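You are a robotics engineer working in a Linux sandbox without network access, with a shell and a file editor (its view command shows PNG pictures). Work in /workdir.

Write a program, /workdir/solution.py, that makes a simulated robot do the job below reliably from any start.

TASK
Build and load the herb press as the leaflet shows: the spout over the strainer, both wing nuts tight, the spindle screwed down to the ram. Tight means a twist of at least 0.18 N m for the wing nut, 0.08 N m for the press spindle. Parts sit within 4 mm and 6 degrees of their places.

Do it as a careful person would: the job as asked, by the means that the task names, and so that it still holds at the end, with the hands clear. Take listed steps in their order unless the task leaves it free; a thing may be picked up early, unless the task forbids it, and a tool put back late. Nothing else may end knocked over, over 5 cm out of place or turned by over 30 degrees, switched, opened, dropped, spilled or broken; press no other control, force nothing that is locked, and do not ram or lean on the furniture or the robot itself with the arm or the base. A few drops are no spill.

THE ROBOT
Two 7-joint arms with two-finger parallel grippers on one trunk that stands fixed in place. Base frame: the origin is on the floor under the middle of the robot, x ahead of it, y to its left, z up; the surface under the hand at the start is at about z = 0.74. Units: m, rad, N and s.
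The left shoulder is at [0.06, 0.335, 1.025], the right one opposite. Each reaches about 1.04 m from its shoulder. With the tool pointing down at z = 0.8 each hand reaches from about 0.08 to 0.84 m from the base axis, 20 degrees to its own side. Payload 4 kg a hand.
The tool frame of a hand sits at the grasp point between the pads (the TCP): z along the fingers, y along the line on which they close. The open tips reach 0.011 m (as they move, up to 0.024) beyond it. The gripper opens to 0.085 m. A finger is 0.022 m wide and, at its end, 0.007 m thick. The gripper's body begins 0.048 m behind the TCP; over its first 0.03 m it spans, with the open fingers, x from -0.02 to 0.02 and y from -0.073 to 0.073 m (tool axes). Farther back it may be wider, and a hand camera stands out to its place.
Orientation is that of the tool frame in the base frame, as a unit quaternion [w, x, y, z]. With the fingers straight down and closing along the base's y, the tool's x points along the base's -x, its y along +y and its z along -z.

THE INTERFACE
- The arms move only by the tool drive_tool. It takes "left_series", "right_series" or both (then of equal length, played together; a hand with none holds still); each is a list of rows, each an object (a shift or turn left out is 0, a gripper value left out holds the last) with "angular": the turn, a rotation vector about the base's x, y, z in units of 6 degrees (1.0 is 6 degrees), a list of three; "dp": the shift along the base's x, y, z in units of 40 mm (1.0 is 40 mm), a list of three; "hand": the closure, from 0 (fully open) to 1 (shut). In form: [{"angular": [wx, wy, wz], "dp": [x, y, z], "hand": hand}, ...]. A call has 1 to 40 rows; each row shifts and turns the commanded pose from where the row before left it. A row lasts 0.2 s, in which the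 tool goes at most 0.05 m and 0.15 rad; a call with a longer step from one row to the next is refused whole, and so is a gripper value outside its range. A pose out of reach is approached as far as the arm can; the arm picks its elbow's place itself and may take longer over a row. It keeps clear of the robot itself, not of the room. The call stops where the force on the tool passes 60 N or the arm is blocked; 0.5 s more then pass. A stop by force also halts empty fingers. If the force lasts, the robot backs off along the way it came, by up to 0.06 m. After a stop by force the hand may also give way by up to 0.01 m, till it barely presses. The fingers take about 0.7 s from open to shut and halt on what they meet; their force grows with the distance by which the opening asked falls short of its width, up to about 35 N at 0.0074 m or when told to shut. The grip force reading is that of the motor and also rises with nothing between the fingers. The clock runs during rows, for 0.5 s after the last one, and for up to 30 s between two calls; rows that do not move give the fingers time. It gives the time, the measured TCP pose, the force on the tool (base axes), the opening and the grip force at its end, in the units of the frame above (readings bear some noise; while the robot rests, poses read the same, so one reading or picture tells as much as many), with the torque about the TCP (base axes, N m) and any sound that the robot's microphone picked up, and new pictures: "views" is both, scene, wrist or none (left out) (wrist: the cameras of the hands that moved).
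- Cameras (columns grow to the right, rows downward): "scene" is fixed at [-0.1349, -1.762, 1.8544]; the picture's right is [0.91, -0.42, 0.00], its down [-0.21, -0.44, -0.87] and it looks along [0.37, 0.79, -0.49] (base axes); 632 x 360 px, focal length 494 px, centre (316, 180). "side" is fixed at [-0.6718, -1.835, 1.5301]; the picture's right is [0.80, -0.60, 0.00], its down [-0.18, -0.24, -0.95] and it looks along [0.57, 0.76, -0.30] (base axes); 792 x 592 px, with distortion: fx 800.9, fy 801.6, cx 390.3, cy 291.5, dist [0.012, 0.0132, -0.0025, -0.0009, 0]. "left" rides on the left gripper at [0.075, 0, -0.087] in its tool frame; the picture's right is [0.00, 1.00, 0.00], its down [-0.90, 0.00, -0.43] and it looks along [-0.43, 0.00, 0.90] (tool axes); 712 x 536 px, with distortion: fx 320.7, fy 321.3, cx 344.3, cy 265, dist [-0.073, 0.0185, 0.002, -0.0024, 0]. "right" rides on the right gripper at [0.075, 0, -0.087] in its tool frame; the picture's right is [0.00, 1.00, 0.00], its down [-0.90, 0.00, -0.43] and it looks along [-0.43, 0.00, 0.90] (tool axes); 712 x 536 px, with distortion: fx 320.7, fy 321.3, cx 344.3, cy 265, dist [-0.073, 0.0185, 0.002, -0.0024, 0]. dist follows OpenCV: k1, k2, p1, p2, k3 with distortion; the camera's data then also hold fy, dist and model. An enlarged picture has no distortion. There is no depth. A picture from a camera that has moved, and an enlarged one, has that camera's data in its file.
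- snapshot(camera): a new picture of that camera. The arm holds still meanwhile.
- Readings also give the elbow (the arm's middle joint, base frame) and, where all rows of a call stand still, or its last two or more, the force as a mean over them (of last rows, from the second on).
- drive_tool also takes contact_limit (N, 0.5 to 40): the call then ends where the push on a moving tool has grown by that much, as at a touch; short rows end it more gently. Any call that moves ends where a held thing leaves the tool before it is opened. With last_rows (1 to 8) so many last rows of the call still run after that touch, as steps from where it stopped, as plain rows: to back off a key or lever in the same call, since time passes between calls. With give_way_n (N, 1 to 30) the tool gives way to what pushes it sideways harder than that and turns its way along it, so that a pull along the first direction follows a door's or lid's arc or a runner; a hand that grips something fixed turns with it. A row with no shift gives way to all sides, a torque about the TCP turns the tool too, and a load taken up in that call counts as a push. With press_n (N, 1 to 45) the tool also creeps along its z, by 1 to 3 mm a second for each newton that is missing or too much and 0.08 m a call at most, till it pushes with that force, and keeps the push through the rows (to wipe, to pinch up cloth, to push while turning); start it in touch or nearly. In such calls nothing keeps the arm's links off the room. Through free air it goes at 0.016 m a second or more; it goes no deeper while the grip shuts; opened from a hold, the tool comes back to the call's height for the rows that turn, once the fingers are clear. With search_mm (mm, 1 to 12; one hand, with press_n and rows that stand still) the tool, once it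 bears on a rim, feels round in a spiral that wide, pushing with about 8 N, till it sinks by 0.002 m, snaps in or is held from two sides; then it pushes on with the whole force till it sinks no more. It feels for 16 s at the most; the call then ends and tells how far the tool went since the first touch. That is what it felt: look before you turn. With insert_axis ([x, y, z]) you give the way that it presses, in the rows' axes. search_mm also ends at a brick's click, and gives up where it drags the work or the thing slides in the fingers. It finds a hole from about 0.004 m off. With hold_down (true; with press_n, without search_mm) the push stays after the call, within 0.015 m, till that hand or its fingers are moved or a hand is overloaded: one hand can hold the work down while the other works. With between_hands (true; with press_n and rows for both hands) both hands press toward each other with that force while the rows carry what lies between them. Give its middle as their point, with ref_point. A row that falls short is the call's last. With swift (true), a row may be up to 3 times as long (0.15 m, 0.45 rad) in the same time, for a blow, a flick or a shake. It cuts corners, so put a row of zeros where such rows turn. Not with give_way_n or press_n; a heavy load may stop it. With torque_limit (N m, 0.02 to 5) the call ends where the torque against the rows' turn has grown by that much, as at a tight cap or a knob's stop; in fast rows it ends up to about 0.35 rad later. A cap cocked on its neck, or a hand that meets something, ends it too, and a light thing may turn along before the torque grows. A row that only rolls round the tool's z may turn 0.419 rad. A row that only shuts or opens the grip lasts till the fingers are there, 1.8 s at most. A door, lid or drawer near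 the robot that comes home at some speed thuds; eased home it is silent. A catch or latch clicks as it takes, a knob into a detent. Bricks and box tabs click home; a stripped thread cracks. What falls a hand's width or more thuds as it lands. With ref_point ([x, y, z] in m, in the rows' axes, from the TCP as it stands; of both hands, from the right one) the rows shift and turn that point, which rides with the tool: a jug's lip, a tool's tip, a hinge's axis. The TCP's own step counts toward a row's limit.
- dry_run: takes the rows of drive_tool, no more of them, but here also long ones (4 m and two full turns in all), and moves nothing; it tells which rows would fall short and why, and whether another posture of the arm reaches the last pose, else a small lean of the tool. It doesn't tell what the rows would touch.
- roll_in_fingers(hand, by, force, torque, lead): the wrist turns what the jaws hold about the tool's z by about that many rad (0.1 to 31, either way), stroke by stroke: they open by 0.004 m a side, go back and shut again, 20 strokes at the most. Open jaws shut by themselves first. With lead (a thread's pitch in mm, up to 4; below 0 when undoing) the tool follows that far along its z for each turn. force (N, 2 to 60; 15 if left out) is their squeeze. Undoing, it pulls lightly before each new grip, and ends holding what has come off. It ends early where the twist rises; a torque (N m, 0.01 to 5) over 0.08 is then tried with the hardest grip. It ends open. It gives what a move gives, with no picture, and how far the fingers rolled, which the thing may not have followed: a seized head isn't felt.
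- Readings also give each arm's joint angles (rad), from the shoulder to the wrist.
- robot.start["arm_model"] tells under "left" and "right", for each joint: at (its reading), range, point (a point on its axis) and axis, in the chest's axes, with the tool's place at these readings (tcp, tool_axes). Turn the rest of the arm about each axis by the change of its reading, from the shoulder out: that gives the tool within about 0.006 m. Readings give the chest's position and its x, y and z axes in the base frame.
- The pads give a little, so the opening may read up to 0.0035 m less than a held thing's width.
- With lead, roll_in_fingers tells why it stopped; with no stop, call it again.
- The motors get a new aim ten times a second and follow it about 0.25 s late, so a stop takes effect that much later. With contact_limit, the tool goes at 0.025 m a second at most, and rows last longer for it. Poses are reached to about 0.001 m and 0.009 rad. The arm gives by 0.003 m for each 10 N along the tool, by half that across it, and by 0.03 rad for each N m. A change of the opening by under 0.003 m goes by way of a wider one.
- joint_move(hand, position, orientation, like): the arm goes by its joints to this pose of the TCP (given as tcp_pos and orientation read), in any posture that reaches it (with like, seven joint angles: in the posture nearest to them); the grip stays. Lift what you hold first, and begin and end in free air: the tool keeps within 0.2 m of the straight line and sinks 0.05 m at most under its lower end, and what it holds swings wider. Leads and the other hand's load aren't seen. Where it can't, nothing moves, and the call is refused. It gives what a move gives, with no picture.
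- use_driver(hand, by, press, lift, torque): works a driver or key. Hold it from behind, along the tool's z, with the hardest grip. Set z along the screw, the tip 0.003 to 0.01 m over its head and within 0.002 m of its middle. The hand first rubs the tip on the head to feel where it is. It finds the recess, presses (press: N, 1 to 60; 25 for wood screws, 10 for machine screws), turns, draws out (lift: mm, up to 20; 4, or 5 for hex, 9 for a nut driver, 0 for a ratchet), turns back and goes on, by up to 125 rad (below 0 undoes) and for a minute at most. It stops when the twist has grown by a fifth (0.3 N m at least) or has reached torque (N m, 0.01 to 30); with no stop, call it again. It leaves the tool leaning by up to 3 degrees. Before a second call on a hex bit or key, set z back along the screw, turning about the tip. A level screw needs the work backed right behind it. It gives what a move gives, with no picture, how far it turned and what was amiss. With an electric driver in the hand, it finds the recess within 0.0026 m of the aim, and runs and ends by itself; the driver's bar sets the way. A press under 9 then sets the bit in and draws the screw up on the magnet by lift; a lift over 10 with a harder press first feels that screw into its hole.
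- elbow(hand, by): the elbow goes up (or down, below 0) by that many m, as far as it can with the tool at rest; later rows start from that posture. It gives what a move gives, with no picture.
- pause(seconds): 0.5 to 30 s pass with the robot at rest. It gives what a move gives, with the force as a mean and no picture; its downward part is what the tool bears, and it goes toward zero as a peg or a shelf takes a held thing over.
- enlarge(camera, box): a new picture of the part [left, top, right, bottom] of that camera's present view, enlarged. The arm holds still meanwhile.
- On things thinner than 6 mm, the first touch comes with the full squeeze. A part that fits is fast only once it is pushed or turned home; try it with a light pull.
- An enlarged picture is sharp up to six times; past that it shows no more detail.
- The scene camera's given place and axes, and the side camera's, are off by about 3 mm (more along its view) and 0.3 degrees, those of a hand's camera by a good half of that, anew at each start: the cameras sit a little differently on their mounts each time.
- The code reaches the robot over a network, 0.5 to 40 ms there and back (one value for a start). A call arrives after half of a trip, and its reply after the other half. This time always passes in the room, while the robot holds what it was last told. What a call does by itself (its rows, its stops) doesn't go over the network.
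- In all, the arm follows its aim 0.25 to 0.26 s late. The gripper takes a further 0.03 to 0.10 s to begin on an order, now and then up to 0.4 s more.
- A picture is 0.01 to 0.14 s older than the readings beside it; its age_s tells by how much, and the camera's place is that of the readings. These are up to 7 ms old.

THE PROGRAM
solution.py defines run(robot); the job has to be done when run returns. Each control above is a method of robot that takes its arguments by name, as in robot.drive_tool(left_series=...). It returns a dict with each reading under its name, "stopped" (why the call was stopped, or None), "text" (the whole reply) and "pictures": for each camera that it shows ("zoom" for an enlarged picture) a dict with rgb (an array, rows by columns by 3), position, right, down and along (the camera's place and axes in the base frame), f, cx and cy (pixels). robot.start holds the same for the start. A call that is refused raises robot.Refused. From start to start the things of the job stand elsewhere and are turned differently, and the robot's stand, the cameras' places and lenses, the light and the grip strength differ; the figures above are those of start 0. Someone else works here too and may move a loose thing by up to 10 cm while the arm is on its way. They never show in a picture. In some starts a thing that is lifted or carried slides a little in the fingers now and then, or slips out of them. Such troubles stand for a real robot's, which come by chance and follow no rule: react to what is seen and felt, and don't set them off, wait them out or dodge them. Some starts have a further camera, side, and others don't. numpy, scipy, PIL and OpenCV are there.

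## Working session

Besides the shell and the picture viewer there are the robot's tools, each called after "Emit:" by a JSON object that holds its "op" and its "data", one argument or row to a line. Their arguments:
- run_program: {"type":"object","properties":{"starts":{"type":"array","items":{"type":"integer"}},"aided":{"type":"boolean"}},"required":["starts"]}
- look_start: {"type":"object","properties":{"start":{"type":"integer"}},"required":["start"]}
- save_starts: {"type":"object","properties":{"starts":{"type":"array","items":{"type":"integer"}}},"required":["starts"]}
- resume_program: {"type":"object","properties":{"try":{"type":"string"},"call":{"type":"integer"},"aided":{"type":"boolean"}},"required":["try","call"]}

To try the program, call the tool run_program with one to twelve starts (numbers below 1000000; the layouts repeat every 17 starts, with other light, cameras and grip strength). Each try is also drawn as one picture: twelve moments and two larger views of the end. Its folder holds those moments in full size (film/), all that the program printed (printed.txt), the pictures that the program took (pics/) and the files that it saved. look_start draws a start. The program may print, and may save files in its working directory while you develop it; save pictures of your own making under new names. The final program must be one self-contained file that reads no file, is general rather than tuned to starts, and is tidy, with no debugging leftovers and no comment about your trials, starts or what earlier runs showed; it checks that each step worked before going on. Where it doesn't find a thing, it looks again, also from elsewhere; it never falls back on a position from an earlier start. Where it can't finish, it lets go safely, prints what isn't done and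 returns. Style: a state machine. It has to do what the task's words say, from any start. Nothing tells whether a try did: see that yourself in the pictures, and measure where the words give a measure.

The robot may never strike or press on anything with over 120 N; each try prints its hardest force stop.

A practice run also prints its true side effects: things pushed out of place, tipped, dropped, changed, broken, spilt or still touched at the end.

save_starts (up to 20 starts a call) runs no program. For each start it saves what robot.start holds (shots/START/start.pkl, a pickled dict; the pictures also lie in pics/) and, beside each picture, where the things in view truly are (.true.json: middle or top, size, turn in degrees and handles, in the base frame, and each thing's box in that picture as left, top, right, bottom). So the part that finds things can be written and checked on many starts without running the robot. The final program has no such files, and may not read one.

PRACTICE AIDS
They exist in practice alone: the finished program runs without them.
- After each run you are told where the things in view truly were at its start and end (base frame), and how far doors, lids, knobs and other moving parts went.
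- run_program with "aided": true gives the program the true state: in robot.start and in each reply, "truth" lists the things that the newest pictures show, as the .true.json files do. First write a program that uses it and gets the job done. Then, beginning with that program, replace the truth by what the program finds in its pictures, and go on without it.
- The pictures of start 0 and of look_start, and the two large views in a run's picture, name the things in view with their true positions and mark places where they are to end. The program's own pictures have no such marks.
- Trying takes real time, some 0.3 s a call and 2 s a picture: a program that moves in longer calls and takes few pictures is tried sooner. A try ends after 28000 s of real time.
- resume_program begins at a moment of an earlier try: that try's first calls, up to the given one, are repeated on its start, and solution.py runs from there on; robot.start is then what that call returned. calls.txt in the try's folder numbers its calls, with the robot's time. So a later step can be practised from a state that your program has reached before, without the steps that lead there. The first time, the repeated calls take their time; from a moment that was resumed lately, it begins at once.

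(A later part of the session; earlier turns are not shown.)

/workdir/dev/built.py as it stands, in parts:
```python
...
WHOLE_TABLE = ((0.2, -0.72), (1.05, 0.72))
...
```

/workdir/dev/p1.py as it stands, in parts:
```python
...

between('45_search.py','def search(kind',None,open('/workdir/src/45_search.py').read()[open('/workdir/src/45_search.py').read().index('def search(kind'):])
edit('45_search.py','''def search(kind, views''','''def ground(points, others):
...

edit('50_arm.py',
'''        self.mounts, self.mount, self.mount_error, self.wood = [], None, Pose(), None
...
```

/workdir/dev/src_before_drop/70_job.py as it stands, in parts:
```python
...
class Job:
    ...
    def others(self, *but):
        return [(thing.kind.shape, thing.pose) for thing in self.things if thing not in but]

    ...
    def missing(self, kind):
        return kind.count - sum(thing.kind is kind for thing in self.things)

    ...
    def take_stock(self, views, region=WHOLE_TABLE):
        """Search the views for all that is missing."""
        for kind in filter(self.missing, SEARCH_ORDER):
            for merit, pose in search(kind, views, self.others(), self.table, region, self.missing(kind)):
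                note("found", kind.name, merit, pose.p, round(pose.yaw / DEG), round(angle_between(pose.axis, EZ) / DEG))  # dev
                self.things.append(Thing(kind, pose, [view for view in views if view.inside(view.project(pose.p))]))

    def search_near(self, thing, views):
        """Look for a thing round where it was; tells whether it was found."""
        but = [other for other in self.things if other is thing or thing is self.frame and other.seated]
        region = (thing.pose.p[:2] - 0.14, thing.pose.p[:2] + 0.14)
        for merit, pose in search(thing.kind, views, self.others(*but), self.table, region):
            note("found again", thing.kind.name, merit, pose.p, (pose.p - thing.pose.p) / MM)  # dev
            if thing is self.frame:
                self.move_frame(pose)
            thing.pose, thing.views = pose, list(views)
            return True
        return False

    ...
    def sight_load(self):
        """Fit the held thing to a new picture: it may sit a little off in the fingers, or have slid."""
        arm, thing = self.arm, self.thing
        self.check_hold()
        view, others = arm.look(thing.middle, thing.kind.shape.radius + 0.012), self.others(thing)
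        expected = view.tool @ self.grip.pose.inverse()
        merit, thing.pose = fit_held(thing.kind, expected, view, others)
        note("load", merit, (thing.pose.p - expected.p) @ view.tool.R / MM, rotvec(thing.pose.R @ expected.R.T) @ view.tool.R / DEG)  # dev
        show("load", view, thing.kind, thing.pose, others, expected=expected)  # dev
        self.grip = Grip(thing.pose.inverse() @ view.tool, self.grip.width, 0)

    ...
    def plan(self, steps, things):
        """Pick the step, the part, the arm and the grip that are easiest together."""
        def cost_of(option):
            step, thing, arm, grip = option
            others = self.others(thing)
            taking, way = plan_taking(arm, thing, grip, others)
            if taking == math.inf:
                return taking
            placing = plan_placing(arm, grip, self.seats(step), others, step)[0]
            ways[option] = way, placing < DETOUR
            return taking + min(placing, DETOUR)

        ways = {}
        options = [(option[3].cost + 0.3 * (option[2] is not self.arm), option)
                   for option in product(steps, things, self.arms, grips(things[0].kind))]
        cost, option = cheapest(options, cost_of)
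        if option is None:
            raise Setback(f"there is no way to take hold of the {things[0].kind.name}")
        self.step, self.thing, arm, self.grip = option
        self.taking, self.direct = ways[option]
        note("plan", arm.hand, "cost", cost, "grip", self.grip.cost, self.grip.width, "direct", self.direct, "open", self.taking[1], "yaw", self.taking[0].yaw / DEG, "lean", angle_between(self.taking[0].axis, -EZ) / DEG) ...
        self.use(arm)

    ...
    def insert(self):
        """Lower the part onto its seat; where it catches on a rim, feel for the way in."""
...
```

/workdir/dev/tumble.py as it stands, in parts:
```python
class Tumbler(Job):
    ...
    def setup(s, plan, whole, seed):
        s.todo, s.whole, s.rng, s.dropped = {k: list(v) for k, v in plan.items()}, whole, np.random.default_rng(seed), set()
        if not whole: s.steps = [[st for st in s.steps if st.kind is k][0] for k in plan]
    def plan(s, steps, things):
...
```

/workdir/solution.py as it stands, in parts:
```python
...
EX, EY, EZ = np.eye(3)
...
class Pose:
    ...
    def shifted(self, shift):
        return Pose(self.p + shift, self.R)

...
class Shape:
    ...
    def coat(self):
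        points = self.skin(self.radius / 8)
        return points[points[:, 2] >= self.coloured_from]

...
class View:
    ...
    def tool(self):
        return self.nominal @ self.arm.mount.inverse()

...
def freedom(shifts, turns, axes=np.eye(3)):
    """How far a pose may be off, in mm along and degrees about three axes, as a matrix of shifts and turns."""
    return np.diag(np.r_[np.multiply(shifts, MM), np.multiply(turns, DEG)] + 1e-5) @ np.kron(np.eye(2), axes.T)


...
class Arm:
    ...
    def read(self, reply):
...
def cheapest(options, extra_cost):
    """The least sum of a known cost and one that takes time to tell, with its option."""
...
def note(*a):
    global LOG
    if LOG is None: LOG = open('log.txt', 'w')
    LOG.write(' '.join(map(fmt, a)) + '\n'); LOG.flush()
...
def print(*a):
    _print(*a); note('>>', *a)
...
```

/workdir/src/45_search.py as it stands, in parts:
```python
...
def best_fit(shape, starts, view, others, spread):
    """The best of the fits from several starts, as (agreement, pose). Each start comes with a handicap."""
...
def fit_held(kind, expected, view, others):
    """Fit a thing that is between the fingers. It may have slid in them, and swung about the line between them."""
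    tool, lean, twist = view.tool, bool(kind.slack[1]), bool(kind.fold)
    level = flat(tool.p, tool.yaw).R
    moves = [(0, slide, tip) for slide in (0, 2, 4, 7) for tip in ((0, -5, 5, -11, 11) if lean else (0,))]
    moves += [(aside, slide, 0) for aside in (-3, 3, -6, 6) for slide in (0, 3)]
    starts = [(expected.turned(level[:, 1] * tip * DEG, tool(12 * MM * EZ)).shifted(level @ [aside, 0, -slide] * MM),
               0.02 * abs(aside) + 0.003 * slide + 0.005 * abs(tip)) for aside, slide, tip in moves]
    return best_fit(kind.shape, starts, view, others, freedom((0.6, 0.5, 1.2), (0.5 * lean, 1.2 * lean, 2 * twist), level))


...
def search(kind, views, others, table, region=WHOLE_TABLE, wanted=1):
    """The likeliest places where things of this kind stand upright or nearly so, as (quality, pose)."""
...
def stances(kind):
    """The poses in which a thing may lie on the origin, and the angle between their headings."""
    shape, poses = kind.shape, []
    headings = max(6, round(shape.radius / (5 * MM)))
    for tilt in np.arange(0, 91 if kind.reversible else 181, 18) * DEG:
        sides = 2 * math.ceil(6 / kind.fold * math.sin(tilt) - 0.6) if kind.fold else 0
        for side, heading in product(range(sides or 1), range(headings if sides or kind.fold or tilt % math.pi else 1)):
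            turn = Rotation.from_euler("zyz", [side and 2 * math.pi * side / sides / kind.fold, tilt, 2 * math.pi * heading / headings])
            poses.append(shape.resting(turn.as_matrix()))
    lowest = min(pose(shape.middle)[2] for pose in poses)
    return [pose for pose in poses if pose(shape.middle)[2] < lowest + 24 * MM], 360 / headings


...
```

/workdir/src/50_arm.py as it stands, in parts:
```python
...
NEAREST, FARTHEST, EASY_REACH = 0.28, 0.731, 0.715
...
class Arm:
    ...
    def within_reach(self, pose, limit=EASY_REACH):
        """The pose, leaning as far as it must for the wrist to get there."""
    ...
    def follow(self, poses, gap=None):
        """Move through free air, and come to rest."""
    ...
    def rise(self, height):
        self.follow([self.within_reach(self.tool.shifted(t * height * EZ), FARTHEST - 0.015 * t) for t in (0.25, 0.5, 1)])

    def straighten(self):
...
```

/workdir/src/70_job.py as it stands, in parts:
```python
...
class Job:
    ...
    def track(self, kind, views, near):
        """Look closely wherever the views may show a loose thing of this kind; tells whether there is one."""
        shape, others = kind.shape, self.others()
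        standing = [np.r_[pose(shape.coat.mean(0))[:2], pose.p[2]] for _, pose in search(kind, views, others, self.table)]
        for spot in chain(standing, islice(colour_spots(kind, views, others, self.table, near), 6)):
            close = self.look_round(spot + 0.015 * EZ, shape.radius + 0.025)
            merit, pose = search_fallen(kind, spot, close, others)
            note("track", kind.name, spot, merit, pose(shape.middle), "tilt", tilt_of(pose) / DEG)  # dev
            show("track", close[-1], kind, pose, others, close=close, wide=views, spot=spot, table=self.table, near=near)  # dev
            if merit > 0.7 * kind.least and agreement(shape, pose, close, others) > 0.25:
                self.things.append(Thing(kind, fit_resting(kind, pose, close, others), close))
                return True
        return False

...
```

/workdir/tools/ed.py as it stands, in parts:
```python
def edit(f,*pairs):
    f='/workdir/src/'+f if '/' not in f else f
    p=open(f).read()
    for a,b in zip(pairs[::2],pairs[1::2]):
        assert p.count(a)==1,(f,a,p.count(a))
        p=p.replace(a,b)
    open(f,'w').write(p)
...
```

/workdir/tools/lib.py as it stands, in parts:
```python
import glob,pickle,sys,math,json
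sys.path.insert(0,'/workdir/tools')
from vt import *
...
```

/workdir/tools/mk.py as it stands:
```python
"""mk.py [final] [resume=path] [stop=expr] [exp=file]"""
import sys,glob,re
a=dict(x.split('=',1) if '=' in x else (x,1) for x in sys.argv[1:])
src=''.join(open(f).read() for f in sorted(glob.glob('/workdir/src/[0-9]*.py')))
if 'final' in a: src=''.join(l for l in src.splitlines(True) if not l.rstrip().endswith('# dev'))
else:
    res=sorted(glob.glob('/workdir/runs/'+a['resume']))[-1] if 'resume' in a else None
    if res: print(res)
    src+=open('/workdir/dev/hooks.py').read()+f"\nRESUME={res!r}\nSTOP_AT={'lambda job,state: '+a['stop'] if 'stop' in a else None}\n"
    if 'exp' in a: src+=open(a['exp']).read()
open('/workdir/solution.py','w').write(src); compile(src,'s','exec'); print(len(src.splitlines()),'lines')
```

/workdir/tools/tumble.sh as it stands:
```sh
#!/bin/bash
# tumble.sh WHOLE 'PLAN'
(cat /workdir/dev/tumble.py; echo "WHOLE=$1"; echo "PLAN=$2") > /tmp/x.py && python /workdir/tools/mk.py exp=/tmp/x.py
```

Emit:
{"op": "run_program", "data": {
  "starts": [44,47,50]
}}

```text
start 44: the program ran to its end; ended at 320 s after 186 calls; force stops 0; side effects: none; picture: runs/037_start44/film.png
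truly, at the start (base frame, m): press frame middle [0.527, -0.027, 0.833], turned -155.0 degrees; oil cup middle [0.427, 0.168, 0.76], turned -49.0 degrees; brass strainer middle [0.315, 0.115, 0.751], turned -97.0 degrees; drip pan middle [0.538, 0.311, 0.757], turned 66.0 degrees; drain disc middle [0.327, 0.343, 0.75], turned 145.0 degrees; herb bag middle [0.698, 0.17, 0.752], turned 142.0 degrees; stave basket middle [0.353, -0.336, 0.772], turned -127.0 degrees; press ram middle [0.459, -0.519, 0.761], turned -46.0 degrees; press beam middle [0.459, -0.296, 0.76], turned -94.0 degrees; brass collar middle [0.319, -0.145, 0.744], turned 79.0 degrees; brass collar middle [0.294, -0.186, 0.744], turned 95.0 degrees; wing nut middle [0.529, -0.191, 0.75], turned 152.0 degrees; wing nut middle [0.617, -0.343, 0.75], turned 144.0 degrees; press spindle middle [0.621, -0.412, 0.779], turned -86.0 degrees; cream parts tray middle [0.445, -0.365, 0.76], turned -90.0 degrees; teal parts tray middle [0.445, 0.255, 0.746], turned -90.0 degrees
truly, at the end (base frame, m): press frame middle [0.527, -0.027, 0.833], turned -155.0 degrees; oil cup middle [0.503, 0.022, 0.767], turned -53.0 degrees; brass strainer middle [0.504, 0.022, 0.783], turned -86.0 degrees; drip pan middle [0.533, -0.041, 0.81], turned -155.0 degrees; drain disc middle [0.539, -0.053, 0.813], turned 80.0 degrees; herb bag middle [0.54, -0.053, 0.831], turned 137.0 degrees; stave basket middle [0.539, -0.054, 0.835], turned -102.0 degrees; press ram middle [0.538, -0.054, 0.865], turned -50.0 degrees; press beam middle [0.459, -0.296, 0.76], turned -94.0 degrees; brass collar middle [0.319, -0.145, 0.744], turned 79.0 degrees; brass collar middle [0.294, -0.186, 0.744], turned 95.0 degrees; wing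 nut middle [0.529, -0.191, 0.75], turned 152.0 degrees; wing nut middle [0.617, -0.343, 0.75], turned 144.0 degrees; press spindle middle [0.621, -0.412, 0.779], turned -86.0 degrees; cream parts tray middle [0.445, -0.365, 0.76], turned -90.0 degrees; green face cloth middle [0.63, -0.575, 0.771]
the oil cup is in place
the strainer is in place
the drip pan is in place
the drain disc is in place
the herb bag is in place
the stave basket is in place
the ram is in place
turning off
Not done: beam, collar, collar, wing nut, wing nut, spindle

start 47: the program ran to its end; ended at 307 s after 183 calls; force stops 0; side effects: none; picture: runs/037_start47/film.png
truly, at the start (base frame, m): press frame middle [0.537, 0.123, 0.833], turned 92.0 degrees; oil cup middle [0.693, 0.239, 0.755], turned 133.0 degrees; brass strainer middle [0.55, 0.309, 0.754], turned -122.0 degrees; drip pan middle [0.679, 0.443, 0.757], turned -167.0 degrees; drain disc middle [0.529, 0.587, 0.745], turned 47.0 degrees; herb bag middle [0.841, 0.277, 0.752], turned -2.0 degrees; stave basket middle [0.803, 0.015, 0.767], turned -152.0 degrees; press ram middle [0.714, 0.067, 0.761], turned 179.0 degrees; press beam middle [0.578, -0.062, 0.75], turned -4.0 degrees; brass collar middle [0.661, 0.126, 0.744], turned -62.0 degrees; brass collar middle [0.439, -0.054, 0.744], turned -8.0 degrees; wing nut middle [0.523, -0.363, 0.75], turned 4.0 degrees; wing nut middle [0.429, -0.212, 0.75], turned 65.0 degrees; press spindle middle [0.461, -0.296, 0.784], turned -5.0 degrees; cream parts tray middle [0.595, -0.215, 0.76], turned -90.0 degrees; teal parts tray middle [0.595, 0.405, 0.746], turned -90.0 degrees
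truly, at the end (base frame, m): press frame middle [0.537, 0.123, 0.833], turned 92.0 degrees; oil cup middle [0.591, 0.125, 0.767], turned -165.0 degrees; brass strainer middle [0.592, 0.125, 0.783], turned -180.0 degrees; drip pan middle [0.521, 0.122, 0.81], turned 92.0 degrees; drain disc middle [0.509, 0.122, 0.813], turned 19.0 degrees; herb bag middle [0.509, 0.121, 0.831], turned 2.0 degrees; stave basket middle [0.509, 0.123, 0.835], turned 118.0 degrees; press ram middle [0.509, 0.121, 0.865], turned -179.0 degrees; press beam middle [0.578, -0.062, 0.75], turned -4.0 degrees; brass collar middle [0.661, 0.126, 0.744], turned -62.0 degrees; brass collar middle [0.439, -0.054, 0.744], turned -8.0 degrees; wing nut middle [0.523, -0.363, 0.75], turned 4.0 degrees; wing nut middle [0.429, -0.212, 0.75], turned 65.0 degrees; press spindle middle [0.461, -0.296, 0.784], turned -5.0 degrees; teal parts tray middle [0.595, 0.405, 0.746], turned -90.0 degrees
the oil cup is in place
the strainer is in place
the drip pan is in place
the drain disc is in place
the herb bag is in place
the stave basket is in place
the ram is in place
turning off
Not done: beam, collar, collar, wing nut, wing nut, spindle

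start 50: the program ran to its end; ended at 306 s after 182 calls; force stops 0; side effects: none; picture: runs/037_start50/film.png
truly, at the start (base frame, m): press frame middle [0.578, 0.055, 0.833], turned -2.0 degrees; oil cup middle [0.313, 0.132, 0.755], turned 108.0 degrees; brass strainer middle [0.418, 0.511, 0.749], turned -18.0 degrees; drip pan middle [0.497, 0.28, 0.757], turned 0.0 degrees; drain disc middle [0.404, 0.13, 0.745], turned 139.0 degrees; herb bag middle [0.697, 0.236, 0.752], turned 82.0 degrees; stave basket middle [0.348, -0.106, 0.767], turned 93.0 degrees; press ram middle [0.578, -0.178, 0.766], turned 168.0 degrees; press beam middle [0.431, -0.378, 0.765], turned 27.0 degrees; brass collar middle [0.452, -0.259, 0.749], turned -85.0 degrees; brass collar middle [0.71, -0.188, 0.744], turned 165.0 degrees; wing nut middle [0.537, -0.085, 0.75], turned -116.0 degrees; wing nut middle [0.368, -0.014, 0.75], turned -119.0 degrees; press spindle middle [0.451, -0.134, 0.779], turned -17.0 degrees; teal parts tray middle [0.495, 0.355, 0.746], turned -90.0 degrees; cream parts tray middle [0.495, -0.265, 0.76], turned -90.0 degrees
truly, at the end (base frame, m): press frame middle [0.578, 0.055, 0.833], turned -2.0 degrees; oil cup middle [0.576, 0.001, 0.767], turned 49.0 degrees; brass strainer middle [0.577, 0.001, 0.783], turned -125.0 degrees; drip pan middle [0.578, 0.071, 0.81], turned -2.0 degrees; drain disc middle [0.579, 0.084, 0.813], turned 163.0 degrees; herb bag middle [0.579, 0.085, 0.831], turned 80.0 degrees; stave basket middle [0.578, 0.084, 0.835], turned 84.0 degrees; press ram middle [0.579, 0.084, 0.865], turned 121.0 degrees; press beam middle [0.431, -0.378, 0.765], turned 27.0 degrees; brass collar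 middle [0.452, -0.259, 0.749], turned -85.0 degrees; brass collar middle [0.71, -0.188, 0.744], turned 165.0 degrees; wing nut middle [0.537, -0.085, 0.75], turned -116.0 degrees; wing nut middle [0.368, -0.014, 0.75], turned -119.0 degrees; press spindle middle [0.451, -0.134, 0.779], turned -17.0 degrees; teal parts tray middle [0.495, 0.355, 0.746], turned -90.0 degrees; green face cloth middle [0.68, -0.475, 0.771]
the oil cup is in place
the strainer is in place
the drip pan is in place
the drain disc is in place
the herb bag is in place
the stave basket is in place
the ram is in place
turning off
Not done: beam, collar, collar, wing nut, wing nut, spindle
```

```bash
cd /workdir; for s in 44 47 50; do echo == $s; grep -E '^spout|centred|searched|turning' runs/037_start$s/log.txt | cut -c1-160; done; awk '/turning off/{f=1} f' runs/037_start44/log.txt | cut -c1-170 | head -40
```

```text
== 44
spout left 0.0423 0 [1.33 -0.12 -0.12] 8.51
spout left 0.00289 0 [0.35 -0.27 -0.40] 0.413
centred [-1.75 -0.46 -0.00]
centred [-1.88 0.51 -0.00]
>> turning off
spout right 0.0456 0 [0.29 0.13 -0.07] 7.83
spout right 0.00697 0 [-0.04 0.34 -0.10] -7.88
spout right 0.0106 0 [-0.35 0.51 -0.06] 0.397
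== 47
centred [2.26 1.16 -0.00]
spout left 0.033 0 [1.01 1.17 0.05] 8.23
spout left 0.0029 0 [-0.65 1.11 -0.24] -0.512
centred [1.50 -1.49 -0.00]
centred [0.48 -1.77 -0.00]
centred [0.21 -1.70 -0.00]
>> turning off
spout left 0.0156 0 [-0.33 0.99 -0.02] 7.82
spout left 0.00268 0 [-0.41 0.73 0.07] -8.24
spout left 0.00282 0 [-0.26 0.58 -0.05] -0.717
== 50
spout left 0.0217 0 [0.10 -0.70 0.05] 7.94
spout left 0.00283 0 [0.21 -0.01 0.52] 0.397
centred [-1.88 -0.46 -0.00]
>> turning off
spout right 0.00959 0 [0.99 1.01 0.06] 8.19
spout right 0.0137 0 [0.89 1.03 -0.00] -8.07
spout right 0.0151 0 [0.11 1.09 0.09] -0.0891
>> turning off
## AIM_SPOUT ram call 166 real 541 cpu 41 MB 336
      . 167 290 r 22  [0.5107 0.0089 0.8924] yaw -65 gap 30.4 F [0.00 -0.70 -0.30] M [-0.01 -0.03 0.00] q [0.29 0.85 -0.74 1.26 0.57 1.24 0.97]
      . 168 291 r 3  [0.5107 0.0089 0.8927] yaw -64 gap 30.4 F [-0.20 0.50 0.80] M [0.00 0.03 0.03] q [0.27 0.85 -0.74 1.27 0.57 1.23 0.99]
   spout 1 0.78 -0.2 0.337
spout right 0.0456 0 [0.29 0.13 -0.07] 7.83
      . 170 292 r 3  [0.5111 0.0092 0.8509] yaw -65 gap 30.4 F [-0.10 0.20 0.00] M [-0.01 0.00 -0.02] q [0.29 0.90 -0.71 1.32 0.60 1.14 0.94]
      . 171 295 r 13 {'contact_limit': 3} [0.5101 0.0092 0.8331] yaw -65 gap 30.4 F [0.20 0.30 0.10] M [0.01 0.00 0.00] q [0.30 0.92 -0.69 1.34 0.61 1.10 0.93]
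      . 172 296 r 1  [0.5103 0.0093 0.8331] yaw -65 gap 17.1 F [0.80 0.70 0.60] M [-0.01 0.02 0.01] q [0.30 0.92 -0.69 1.34 0.61 1.10 0.93]
      . 173 298 r 9 {'contact_limit': 8} [0.5184 0.0127 0.8331] yaw -73 gap 17.1 F [-0.60 -0.90 0.00] M [-0.05 -0.02 -0.02] q [0.31 0.93 -0.66 1.30 0.58 1.10 0.83]
      . 174 299 r 1  [0.5184 0.0127 0.8331] yaw -73 gap 31.1 F [0.00 -1.00 0.30] M [-0.01 -0.06 0.00] q [0.31 0.93 -0.66 1.30 0.58 1.10 0.83]
      . 175 301 r 5  [0.5182 0.0128 0.8728] yaw -73 gap 31.1 F [0.30 -0.40 0.00] M [-0.03 -0.01 -0.01] q [0.30 0.88 -0.70 1.26 0.56 1.19 0.84]
## CHOOSE ram call 175 real 574 cpu 42 MB 336
## AIM_SPOUT ram call 175 real 574 cpu 42 MB 336
      . 176 303 r 6  [0.5108 0.0099 0.8939] yaw -65 gap 31.1 F [-0.50 0.50 0.80] M [-0.01 0.01 0.00] q [0.28 0.85 -0.74 1.26 0.57 1.23 0.97]
   spout 1 0.755 -7.4 0.397
spout right 0.00697 0 [-0.04 0.34 -0.10] -7.88
      . 178 304 r 3  [0.5166 0.0135 0.8509] yaw -73 gap 31.1 F [-0.10 0.40 -0.50] M [-0.01 0.01 -0.02] q [0.31 0.91 -0.68 1.28 0.58 1.15 0.83]
      . 179 307 r 13 {'contact_limit': 3} [0.5179 0.0128 0.8332] yaw -73 gap 31.1 F [0.50 0.80 -0.30] M [-0.01 0.01 0.01] q [0.31 0.93 -0.67 1.30 0.59 1.11 0.83]
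      . 180 308 r 1  [0.5179 0.0128 0.8333] yaw -73 gap 17.2 F [0.90 0.20 -0.30] M [-0.01 0.02 0.03] q [0.31 0.93 -0.67 1.30 0.59 1.11 0.83]
      . 181 310 r 9 {'contact_limit': 8} [0.5095 0.0094 0.8331] yaw -65 gap 16.9 F [0.00 0.30 -0.30] M [0.02 -0.03 0.00] q [0.29 0.92 -0.70 1.35 0.62 1.09 0.93]
      . 182 311 r 1  [0.5094 0.0094 0.8331] yaw -65 gap 31.0 F [0.10 0.60 -0.40] M [0.01 0.04 -0.01] q [0.29 0.92 -0.70 1.35 0.61 1.09 0.93]
      . 183 313 r 5  [0.5088 0.0095 0.8719] yaw -65 gap 31.0 F [0.20 -0.10 -0.50] M [-0.01 -0.03 -0.05] q [0.29 0.87 -0.72 1.31 0.58 1.17 0.96]
## CHOOSE ram call 183 real 596 cpu 42 MB 336
## AIM_SPOUT ram call 183 real 596 cpu 42 MB 336
      . 184 315 r 6  [0.5188 0.0137 0.8930] yaw -73 gap 31.0 F [-0.60 0.90 -0.40] M [-0.01 0.02 -0.02] q [0.31 0.86 -0.69 1.23 0.54 1.24 0.87]
   spout 1 0.743 8.6 0.326
spout right 0.0106 0 [-0.35 0.51 -0.06] 0.397
## CHOOSE ram call 185 real 600 cpu 43 MB 336
## FINISH ram call 185 real 600 cpu 43 MB 336
      . 186 320 r 23  [0.4107 -0.5305 1.0617] yaw -101 gap 31.0 F [-0.90 0.20 0.20] M [-0.01 0.02 0.02] q [-1.00 0.29 -0.64 1.53 0.17 1.38 1.74]
>> Not done: beam, collar, collar, wing nut, wing nut, spindle
```

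```bash
cd /workdir; python tools/mk.py final; awk 'length>120{print FILENAME":"FNR": "length}' solution.py; python - <<'EOF'
import ast,re
src=open('/workdir/solution.py').read()
t=ast.parse(src)
names=set()
for n in ast.walk(t):
    if isinstance(n,(ast.FunctionDef,ast.ClassDef)): names.add(n.name)
    elif isinstance(n,ast.Name) and isinstance(n.ctx,ast.Store): names.add(n.id)
    elif isinstance(n,ast.Attribute) and isinstance(n.ctx,ast.Store): names.add(n.attr)
    elif isinstance(n,ast.alias): names.add((n.asname or n.name))
print([n for n in sorted(names) if len(re.findall(r'\b'+re.escape(n)+r'\b',src))<2])
# locals assigned but unused
for f in ast.walk(t):
    if isinstance(f,ast.FunctionDef):
        st={n.id for n in ast.walk(f) if isinstance(n,ast.Name) and isinstance(n.ctx,ast.Store)}|{a.arg for a in f.args.args}
        ld={n.id for n in ast.walk(f) if isinstance(n,ast.Name) and isinstance(n.ctx,ast.Load)}
        if st-ld-{'_','self'}: print(f.name, st-ld-{'_','self'})
EOF
grep -h -E 'left the (tool|fingers)' runs/0[2-3]*/log.txt 2>/dev/null | grep '^>>' | wc -l
for f in runs/0[1-3]*/log.txt; do grep -v '^      \.' $f | awk -v f=$(echo $f | cut -d/ -f2) '/^## /{st=$2; th=$3" "$4} /^>> .*left the (tool|fingers)/{ printf "%s %s %s | ", f, st, th; w=1; next} w&&/^track/{print $0; w=0} w&&/^check/{print $0; w=0}'; done | cut -c1-170
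```

```text
2159 lines
solution.py:937: 123
solution.py:1038: 136
solution.py:1265: 122
solution.py:1661: 122
['__call__', '__matmul__', 'aim_spout', 'align', 'approach', 'carry', 'check', 'choose', 'finish', 'insert', 'recover', 'regrip', 'screw', 'set_down', 'start_thread', 'survey', 'tighten']
take_stock {'merit'}
search_near {'merit'}
sight_load {'merit'}
plan {'cost'}
16
018_start19 CARRY drip pan | check 0.789 0.503 [0.71 -0.13 0.08] 0.158 0.737
018_start19 CARRY collar call | check 0.687 0.58 [0.07 0.60 0.22] 0.351 -0.0217
021_start22 CARRY drip pan | 021_start23 CARRY wing nut | 024_start24 CARRY wing nut | 030_start27 CARRY ram call | track ram [0.4646 -0.5280 0.7338] 0 [0.4649 -0.5272 0.
030_start27 CARRY wing nut | track wing nut [0.5276 -0.1917 0.7379] 0 [0.5286 -0.1909 0.7435] tilt 7.92
030_start30 CARRY drip pan | track drip pan [0.6717 0.4152 0.7448] 0.644 [0.6711 0.4207 0.7571] tilt 0.0867
030_start32 CARRY collar call | check 0.16 [2.44 -0.24 -0.04] 0.0487 -60
030_start32 CARRY collar call | track collar [0.7640 -0.2200 0.7400] 0.362 [0.7603 -0.2221 0.7518] tilt 90.1
030_start32 CARRY collar call | track collar [0.7735 -0.2411 0.7405] 0.548 [0.7736 -0.2408 0.7452] tilt 1.16
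033_start27 CARRY drain disc | track drain disc [0.3245 0.3411 0.7452] 0.563 [0.3243 0.3413 0.7504] tilt 0.294
033_start27 CARRY wing nut | track wing nut [0.5131 -0.1711 0.7427] 0.393 [0.5133 -0.1710 0.7509] tilt 0.228
033_start30 CARRY wing nut | track wing nut [0.4823 -0.1275 0.7452] 0.33 [0.4824 -0.1272 0.7565] tilt 0.842
033_start30 CARRY wing nut | track wing nut [0.4750 -0.1337 0.7466] 0.32 [0.4752 -0.1340 0.7564] tilt 0.999
033_start34 CARRY ram call | track ram [0.7265 -0.2399 0.7406] 0.573 [0.7268 -0.2397 0.7620] tilt 0.24
034_start36 CARRY drip pan | track drip pan [0.4934 0.3078 0.7457] 0.459 [0.4891 0.3045 0.7576] tilt 0.099
036_start53 CARRY stave basket | track stave basket [0.3672 -0.0868 0.7384] 0.302 [0.3686 -0.0845 0.7674] tilt 0.412
```

```bash
cd /workdir; cat tools/ed.py; python - <<'EOF'
import sys; sys.path.insert(0,'/workdir/tools')
def rep(f,a,b):
    s=open('/workdir/src/'+f).read(); assert s.count(a)==1,(f,a,s.count(a)); open('/workdir/src/'+f,'w').write(s.replace(a,b))
rep('45_search.py',"""    return best_fit(kind.shape, starts, view, others, freedom((0.6, 0.5, 1.2), (0.5 * lean, 1.2 * lean, 2 * twist), level))
""","""    spread = freedom((0.6, 0.5, 1.2), (0.5 * lean, 1.2 * lean, 2 * twist), level)
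    return best_fit(kind.shape, starts, view, others, spread)
""")
rep('45_search.py',"""            turn = Rotation.from_euler("zyz", [side and 2 * math.pi * side / sides / kind.fold, tilt, 2 * math.pi * heading / headings])
""","""            spin = 2 * math.pi * side / sides / kind.fold if side else 0
            turn = Rotation.from_euler("zyz", [spin, tilt, 2 * math.pi * heading / headings])
""")
rep('50_arm.py',"""        self.follow([self.within_reach(self.tool.shifted(t * height * EZ), FARTHEST - 0.015 * t) for t in (0.25, 0.5, 1)])
""","""        shares = (0.25, 0.5, 1)
        self.follow([self.within_reach(self.tool.shifted(t * height * EZ), FARTHEST - 0.015 * t) for t in shares])
""")
rep('70_job.py',"""        standing = [np.r_[pose(shape.coat.mean(0))[:2], pose.p[2]] for _, pose in search(kind, views, others, self.table)]
""","""        found = search(kind, views, others, self.table)
        standing = [np.r_[pose(shape.coat.mean(0))[:2], pose.p[2]] for _, pose in found]
""")
rep('70_job.py',"""            for merit, pose in search(kind, views, self.others(), self.table, region, self.missing(kind)):
                note("found", kind.name, merit, pose.p,""","""            for _, pose in search(kind, views, self.others(), self.table, region, self.missing(kind)):
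                note("found", kind.name, _, pose.p,""")
rep('70_job.py',"""        for merit, pose in search(thing.kind, views, self.others(*but), self.table, region):
            note("found again", thing.kind.name, merit,""","""        for _, pose in search(thing.kind, views, self.others(*but), self.table, region):
            note("found again", thing.kind.name, _,""")
rep('70_job.py',"""        merit, thing.pose = fit_held(thing.kind, expected, view, others)
""","""        _, thing.pose = fit_held(thing.kind, expected, view, others)
""")
rep('70_job.py','note("load", merit,','note("load", _,')
rep('70_job.py',"""        cost, option = cheapest(options, cost_of)
        if option is None:""","""        _, option = cheapest(options, cost_of)
        if option is None:""")
rep('70_job.py','note("plan", arm.hand, "cost", cost,','note("plan", arm.hand, "cost", _,')
EOF
grep -n 'take_stock' src/*.py; python tools/mk.py final; awk 'length>120{print FILENAME":"FNR": "length}' solution.py; grep -l Tumbler runs/*/solution.py | while read f; do echo $f $(grep '^PLAN' $f | cut -c1-200); done | awk '{k=substr($1,6,3); if(k!=p) print; p=k}'
```

```text
def edit(f,*pairs):
    f='/workdir/src/'+f if '/' not in f else f
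    p=open(f).read()
    for a,b in zip(pairs[::2],pairs[1::2]):
        assert p.count(a)==1,(f,a,p.count(a))
        p=p.replace(a,b)
    open(f,'w').write(p)
def between(f,a,b,new):
    f='/workdir/src/'+f if '/' not in f else f
    p=open(f).read(); assert p.count(a)==1,(a,p.count(a)); i=p.index(a); j=p.index(b,i+len(a)) if b else len(p)
    open(f,'w').write(p[:i]+new+p[j:])
src/70_job.py:88:    def take_stock(self, views, region=WHOLE_TABLE):
src/70_job.py:353:        self.take_stock(views)
src/70_job.py:355:            self.take_stock(self.look_over_table(STATIONS if self.setbacks % 2 else OTHER_STATIONS))
2163 lines
runs/025_start3/solution.py PLAN={CUP:[(85,15)],NUT:[(85,10)],RAM:[(90,15)],BASKET:[(85,15)],SPINDLE:[(30,20)]}
runs/026_start3/solution.py PLAN={CUP:[(85,15)],NUT:[(85,10)],RAM:[(90,15)],BASKET:[(85,15)],SPINDLE:[(30,20)]}
runs/027_start2/solution.py PLAN={CUP:[(58,2,24)],BASKET:[(58,2,24)],RAM:[(70,2,24)],NUT:[(75,2,24)],SPINDLE:[(30,20)]}
runs/028_start6/solution.py PLAN={NUT:[(95,2,24)],RAM:[(90,2,24)],STRAINER:[(105,2,24)],PAN:[(105,2,24)],DISC:[(105,2,24)],CUP:[(110,2,24)]}
runs/029_start2/solution.py PLAN={PAN:[(105,2,24)],NUT:[(95,2,24)],RAM:[(90,2,24)],STRAINER:[(105,2,24)],DISC:[(105,2,24)],CUP:[(110,2,24)]}
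runs/031_start2/solution.py PLAN={STRAINER:[(90,2,24)],PAN:[(90,2,24)],BEAM:[(90,2,24)],NUT:[(40,80),(70,60)],CUP:[(90,10,36)]}
runs/032_start2/solution.py PLAN={STRAINER:[(-90,2,-50)],PAN:[(-90,2,-50)],BEAM:[(-90,2,-50)],NUT:[(40,80),(70,60)],CUP:[(-90,2,-50)]}
```

```bash
cd /workdir; python - <<'EOF'
import sys; sys.path.insert(0,'/workdir/tools')
from ed import *
edit('70_job.py','def take_stock(self, views, region=WHOLE_TABLE):','def take_stock(self, views):','self.table, region, self.missing(kind)):','self.table, wanted=self.missing(kind)):')
EOF
ls -d runs/02[5-9]* runs/03[12]*; for d in runs/02[5-9]* runs/03[12]*; do echo == $d; grep -E '^DROP|^>>|^track' $d/log.txt | cut -c1-110 | sed 's/\[[^]]*\]//g' | tr '\n' ';' | cut -c1-900; echo; done
```

```text
runs/025_start3
runs/026_start3
runs/027_start2
runs/028_start6
runs/029_start2
runs/031_start2
runs/031_start6
runs/032_start2
runs/032_start6
== runs/025_start3

== runs/026_start3
DROP oil cup 85 15 tilt 85.1 ;track oil cup  0.344  tilt 179;track oil cup  0.418  tilt 0.539;>> righted oil cup real 248;DROP wing nut 85 10 tilt 84.8 ;track wing nut  0.00527  tilt 68.5;track wing nut  0.24  tilt 124;>> choose: there is no way to take hold of the wing nut;>> choose: there is no way to take hold of the wing nut;track wing nut  0.303  tilt 5.39;>> GAVE UP wing nut;DROP ram 90 15 tilt 90.1 ;track ram  0.561  tilt 1.14;>> righted ram real 715;DROP stave basket 85 15 tilt 84.9 ;track stave basket  0.282  tilt 1.12;>> righted stave basket real 785;DROP spindle 30 20 tilt 29.9 ;track spindle  0.115  tilt 92;track spindle  0.167  tilt 167;track spindle  0.0976  tilt 95.3;track spindle  0.263  tilt 72.1;track spindle  0.228  tilt 174;track spindle  0.0661  tilt 132;>> find: the spindle is not to be seen;track spindle  0.141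  tilt 154;track spindle  0.214  tilt 72.3;track spindl

== runs/027_start2
DROP oil cup 58 2 tilt 82.1 ;track oil cup  0.336  tilt 90.1;>> righted oil cup real 236;DROP stave basket 58 2 tilt 81.6 ;track stave basket  0.228  tilt 89.4;track stave basket  0.279  tilt 0.206;>> righted stave basket real 394;DROP ram 70 2 tilt 94.1 ;track ram  0.381  tilt 10.8;>> righted ram real 458;DROP wing nut 75 2 tilt 98.4 ;track wing nut  0.38  tilt 0.474;>> righted wing nut real 559;DROP spindle 30 20 tilt 30.2 ;track spindle  0.37  tilt 180;track spindle  0.262  tilt 72.3;>> righted spindle real 743;>> The press is built and loaded.;

== runs/028_start6
DROP wing nut 95 2 tilt 119 ;track wing nut  0.113  tilt 77.6;track wing nut  0.188  tilt 106;track wing nut  0.35  tilt 0.62;>> righted wing nut real 254;DROP ram 90 2 tilt 114 ;track ram  0.246  tilt 158;>> choose: there is no way to take hold of the ram;track ram  0.261  tilt 150;>> choose: there is no way to take hold of the ram;>> GAVE UP ram;DROP strainer 105 2 tilt 129 ;track strainer  0.455  tilt 0.29;>> righted strainer real 451;

== runs/029_start2
DROP drip pan 57 2 tilt 80.8 ;track drip pan  0.488  tilt 0.658;>> righted drip pan real 160;DROP wing nut 95 2 tilt 119 ;track wing nut  0  tilt 0;track wing nut  0.261  tilt 179;track wing nut  0.425  tilt 0.667;>> righted wing nut real 409;DROP ram 90 2 tilt 114 ;track ram  0  tilt 0;track ram  0.231  tilt 113;track ram  0.431  tilt 0.684;>> righted ram real 590;DROP strainer 105 2 tilt 129 ;track strainer  0.423  tilt 0.293;>> righted strainer real 651;DROP drain disc 105 2 tilt 129 ;track drain disc  0.524  tilt 1.22;>> righted drain disc real 705;DROP oil cup 110 2 tilt 134 ;track oil cup  0.563  tilt 14.8;>> righted oil cup real 762;>> The press is built and loaded.;

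== runs/031_start2
DROP strainer 90 2 tilt 114 ;track strainer  0.429  tilt 0.132;>> righted strainer real 190;DROP drip pan 58 2 tilt 82.1 ;track drip pan  0.522  tilt 5.17;>> righted drip pan real 306;

== runs/031_start6
DROP strainer 90 2 tilt 114 ;track strainer  0.424  tilt 6.21;>> righted strainer real 193;

== runs/032_start2
DROP strainer -90 2 tilt 140 ;track strainer  0.00315  tilt 119;track strainer  0.0949  tilt 73.5;track strainer  0.0171  tilt 60.4;track strainer  0.102  tilt 95.5;track strainer  0.0666  tilt 109;track strainer  0.065  tilt 79.4;>> find: the strainer is not to be seen;track strainer  0.0355  tilt 125;track strainer  0.0048  tilt 67.2;track strainer  0.0992  tilt 124;track strainer  0.00132  tilt 126;track strainer  0.0911  tilt 57;track strainer  0.0214  tilt 95.9;>> find: the strainer is not to be seen;>> GAVE UP strainer;DROP drip pan -90 2 tilt 140 ;track drip pan  0.504  tilt 0.567;>> righted drip pan real 528;DROP beam -90 2 tilt 140 ;track beam  0.203  tilt 84;>> choose: there is no way to take hold of the beam;track beam  0.0323  tilt 87.8;track beam  0.121  tilt 83.4;track beam  0.0213  tilt 90.9;track beam  0.115  tilt 67.2;track beam  0.126  tilt 114;track beam  0.0604  tilt 

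== runs/032_start6
DROP strainer -90 2 tilt 140 ;track strainer  0.47  tilt 0.289;>> righted strainer real 200;DROP drip pan -90 2 tilt 140 ;track drip pan  0.609  tilt 8.92;>> righted drip pan real 269;DROP beam -90 2 tilt 140 ;track beam  0.179  tilt 102;track beam  0.329  tilt 170;track beam  0.064  tilt 101;track beam  0.0434  tilt 7.59;track beam  0.177  tilt 99.1;track beam  0.000203  tilt 113;track beam  0.0198  tilt 57;track beam  0.0624  tilt 112;>> find: the beam is not to be seen;track beam  0.105  tilt 80.2;track beam  0.000826  tilt 167;track beam  0.144  tilt 106;track beam  0.0388  tilt 18.3;track beam  0.319  tilt 175;track beam  0.651  tilt 0.797;>> righted beam real 1345;DROP wing nut 40 80 tilt 40.1 ;track wing nut  0.198  tilt 179;track wing nut  0.556  tilt 0.224;DROP wing nut 70 60 tilt 70.4 ;track wing nut  0.357  tilt 0.635;>> righted wing nut real 1686;>> grasp: the right arm falls
```

```bash
cd /workdir; sed -i 's/        if not whole: s.steps = /        s.spout_looks = 0 if whole else 99\n        if not whole: s.steps = /' dev/tumble.py; tools/tumble.sh False '{SPINDLE:[(0,50),(4,100)]}'
```

```text
2341 lines
```

Emit:
{"op": "run_program", "data": {
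  "starts": [1,4,7,11]
}}

```text
start 1: the program ran to its end; ended at 180 s after 71 calls; force stops 0; side effects: none; picture: runs/038_start1/film.png
truly, at the start (base frame, m): press frame middle [0.424, -0.017, 0.833], turned -12.0 degrees; oil cup middle [0.632, 0.14, 0.755], turned 171.0 degrees; brass strainer middle [0.739, 0.205, 0.749], turned 59.0 degrees; drip pan middle [0.505, 0.348, 0.757], turned 14.0 degrees; drain disc middle [0.4, 0.169, 0.745], turned 114.0 degrees; herb bag middle [0.529, 0.556, 0.752], turned 92.0 degrees; stave basket middle [0.604, -0.238, 0.772], turned 165.0 degrees; press ram middle [0.47, -0.18, 0.766], turned -79.0 degrees; press beam middle [0.495, -0.345, 0.767], turned 0.0 degrees; brass collar middle [0.643, 0.05, 0.744], turned -168.0 degrees; brass collar middle [0.62, -0.105, 0.744], turned -47.0 degrees; wing nut middle [0.603, -0.009, 0.75], turned -39.0 degrees; wing nut middle [0.448, -0.299, 0.755], turned 18.0 degrees; press spindle middle [0.51, -0.452, 0.779], turned -95.0 degrees; cream parts tray middle [0.495, -0.265, 0.76], turned -90.0 degrees; teal parts tray middle [0.495, 0.355, 0.746], turned -90.0 degrees
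truly, at the end (base frame, m): press frame middle [0.424, -0.017, 0.833], turned -12.0 degrees; oil cup middle [0.632, 0.14, 0.755], turned 171.0 degrees; brass strainer middle [0.739, 0.205, 0.749], turned 59.0 degrees; drip pan middle [0.505, 0.348, 0.757], turned 14.0 degrees; drain disc middle [0.4, 0.169, 0.745], turned 114.0 degrees; herb bag middle [0.529, 0.556, 0.752], turned 92.0 degrees; stave basket middle [0.604, -0.238, 0.772], turned 165.0 degrees; press ram middle [0.47, -0.18, 0.766], turned -79.0 degrees; press beam middle [0.495, -0.345, 0.767], turned 0.0 degrees; brass collar middle [0.643, 0.05, 0.744], turned -168.0 degrees; brass collar middle [0.62, -0.105, 0.744], turned -47.0 degrees; wing nut middle [0.603, -0.009, 0.75], turned -39.0 degrees; wing nut middle [0.448, -0.299, 0.755], turned 18.0 degrees; press spindle middle [0.519, 0.14, 0.779], turned -107.0 degrees; teal parts tray middle [0.495, 0.355, 0.746], turned -90.0 degrees; green face cloth middle [0.679, -0.475, 0.771]
righted spindle real 262
Not done: spout over the strainer

start 4: the program ran to its end; ended at 150 s after 64 calls; force stops 0; side effects: none; picture: runs/038_start4/film.png
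truly, at the start (base frame, m): press frame middle [0.538, 0.025, 0.833], turned 87.0 degrees; oil cup middle [0.416, 0.294, 0.76], turned 175.0 degrees; brass strainer middle [0.37, -0.065, 0.749], turned -2.0 degrees; drip pan middle [0.608, 0.316, 0.758], turned 11.0 degrees; drain disc middle [0.406, 0.385, 0.75], turned -33.0 degrees; herb bag middle [0.389, 0.059, 0.752], turned 117.0 degrees; stave basket middle [0.687, -0.282, 0.767], turned 39.0 degrees; press ram middle [0.679, -0.166, 0.761], turned -117.0 degrees; press beam middle [0.476, -0.225, 0.76], turned 77.0 degrees; brass collar middle [0.492, -0.414, 0.749], turned 59.0 degrees; brass collar middle [0.378, -0.379, 0.749], turned -14.0 degrees; wing nut middle [0.363, -0.123, 0.75], turned 17.0 degrees; wing nut middle [0.525, -0.474, 0.75], turned 14.0 degrees; press spindle middle [0.571, -0.234, 0.784], turned 41.0 degrees; cream parts tray middle [0.495, -0.315, 0.76], turned -90.0 degrees; teal parts tray middle [0.496, 0.3, 0.746], turned -98.0 degrees
truly, at the end (base frame, m): press frame middle [0.538, 0.025, 0.833], turned 87.0 degrees; oil cup middle [0.416, 0.294, 0.76], turned 175.0 degrees; brass strainer middle [0.37, -0.065, 0.749], turned -2.0 degrees; drip pan middle [0.608, 0.316, 0.758], turned 11.0 degrees; drain disc middle [0.406, 0.385, 0.75], turned -33.0 degrees; herb bag middle [0.389, 0.059, 0.752], turned 117.0 degrees; stave basket middle [0.687, -0.282, 0.767], turned 39.0 degrees; press ram middle [0.679, -0.166, 0.761], turned -117.0 degrees; press beam middle [0.476, -0.225, 0.76], turned 77.0 degrees; brass collar middle [0.492, -0.414, 0.749], turned 59.0 degrees; brass collar middle [0.378, -0.379, 0.749], turned -14.0 degrees; wing nut middle [0.363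, -0.123, 0.75], turned 17.0 degrees; wing nut middle [0.525, -0.474, 0.75], turned 14.0 degrees; press spindle middle [0.553, -0.266, 0.784], turned 161.0 degrees; cream parts tray middle [0.495, -0.315, 0.76], turned -90.0 degrees; green face cloth middle [0.68, -0.525, 0.771]
righted spindle real 220
Not done: spout over the strainer

start 7: the program ran to its end; ended at 313 s after 109 calls; force stops 0; side effects: none; picture: runs/038_start7/film.png
truly, at the start (base frame, m): press frame middle [0.627, -0.012, 0.833], turned -94.0 degrees; oil cup middle [0.571, 0.404, 0.76], turned 138.0 degrees; brass strainer middle [0.637, 0.156, 0.749], turned 99.0 degrees; drip pan middle [0.679, 0.328, 0.757], turned 9.0 degrees; drain disc middle [0.458, 0.1, 0.745], turned -177.0 degrees; herb bag middle [0.816, 0.082, 0.752], turned 42.0 degrees; stave basket middle [0.439, -0.042, 0.767], turned -25.0 degrees; press ram middle [0.61, -0.28, 0.766], turned -90.0 degrees; press beam middle [0.586, -0.447, 0.761], turned 92.0 degrees; brass collar middle [0.414, -0.354, 0.744], turned 155.0 degrees; brass collar middle [0.431, -0.399, 0.744], turned 99.0 degrees; wing nut middle [0.77, -0.018, 0.75], turned -2.0 degrees; wing nut middle [0.54, -0.173, 0.75], turned -15.0 degrees; press spindle middle [0.705, -0.25, 0.784], turned -74.0 degrees; cream parts tray middle [0.595, -0.315, 0.76], turned -90.0 degrees; teal parts tray middle [0.579, 0.333, 0.746], turned -87.0 degrees
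truly, at the end (base frame, m): press frame middle [0.627, -0.012, 0.833], turned -94.0 degrees; oil cup middle [0.571, 0.404, 0.76], turned 138.0 degrees; brass strainer middle [0.637, 0.156, 0.749], turned 99.0 degrees; drip pan middle [0.679, 0.328, 0.757], turned 9.0 degrees; drain disc middle [0.458, 0.1, 0.745], turned -177.0 degrees; herb bag middle [0.816, 0.082, 0.752], turned 42.0 degrees; stave basket middle [0.433, -0.031, 0.767], turned -27.0 degrees; press ram middle [0.61, -0.28, 0.766], turned -90.0 degrees; press beam middle [0.586, -0.447, 0.761], turned 92.0 degrees; brass collar middle [0.414, -0.354, 0.744], turned 155.0 degrees; brass collar middle [0.431, -0.399, 0.744], turned 99.0 degrees; wing nut middle [0.77, -0.018, 0.75], turned -2.0 degrees; wing nut middle [0.54, -0.173, 0.75], turned -15.0 degrees; press spindle middle [0.473, -0.099, 0.758], turned 157.0 degrees; teal parts tray middle [0.579, 0.333, 0.746], turned -87.0 degrees; cream parts tray middle [0.595, -0.315, 0.76], turned -90.0 degrees
find: the spindle is not to be seen
find: the spindle is not to be seen
GAVE UP spindle
Not done: spout over the strainer

start 11: the program ran to its end; ended at 152 s after 63 calls; force stops 0; side effects: none; picture: runs/038_start11/film.png
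truly, at the start (base frame, m): press frame middle [0.567, -0.024, 0.833], turned -96.0 degrees; oil cup middle [0.396, 0.086, 0.755], turned 165.0 degrees; brass strainer middle [0.38, 0.165, 0.749], turned 131.0 degrees; drip pan middle [0.546, 0.386, 0.757], turned 19.0 degrees; drain disc middle [0.709, 0.158, 0.745], turned -60.0 degrees; herb bag middle [0.665, 0.371, 0.757], turned 3.0 degrees; stave basket middle [0.722, -0.177, 0.767], turned -7.0 degrees; press ram middle [0.507, -0.314, 0.766], turned 78.0 degrees; press beam middle [0.446, -0.407, 0.765], turned -18.0 degrees; brass collar middle [0.484, -0.174, 0.744], turned -60.0 degrees; brass collar middle [0.414, -0.147, 0.744], turned -39.0 degrees; wing nut middle [0.402, -0.05, 0.75], turned -32.0 degrees; wing nut middle [0.733, -0.338, 0.75], turned 120.0 degrees; press spindle middle [0.612, -0.324, 0.784], turned 77.0 degrees; cream parts tray middle [0.534, -0.324, 0.76], turned -90.0 degrees; teal parts tray middle [0.562, 0.329, 0.746], turned -90.0 degrees
truly, at the end (base frame, m): press frame middle [0.567, -0.024, 0.833], turned -96.0 degrees; oil cup middle [0.396, 0.086, 0.755], turned 165.0 degrees; brass strainer middle [0.38, 0.165, 0.749], turned 131.0 degrees; drip pan middle [0.546, 0.386, 0.757], turned 19.0 degrees; drain disc middle [0.709, 0.158, 0.745], turned -60.0 degrees; herb bag middle [0.665, 0.371, 0.757], turned 3.0 degrees; stave basket middle [0.722, -0.177, 0.767], turned -7.0 degrees; press ram middle [0.507, -0.314, 0.766], turned 78.0 degrees; press beam middle [0.446, -0.407, 0.765], turned -18.0 degrees; brass collar middle [0.484, -0.174, 0.744], turned -60.0 degrees; brass collar middle [0.414, -0.147, 0.744], turned -39.0 degrees; wing nut middle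 [0.402, -0.05, 0.75], turned -32.0 degrees; wing nut middle [0.733, -0.338, 0.75], turned 120.0 degrees; press spindle middle [0.593, -0.27, 0.784], turned 160.0 degrees; cream parts tray middle [0.534, -0.324, 0.76], turned -90.0 degrees; teal parts tray middle [0.562, 0.329, 0.746], turned -90.0 degrees
righted spindle real 227
Not done: spout over the strainer
```

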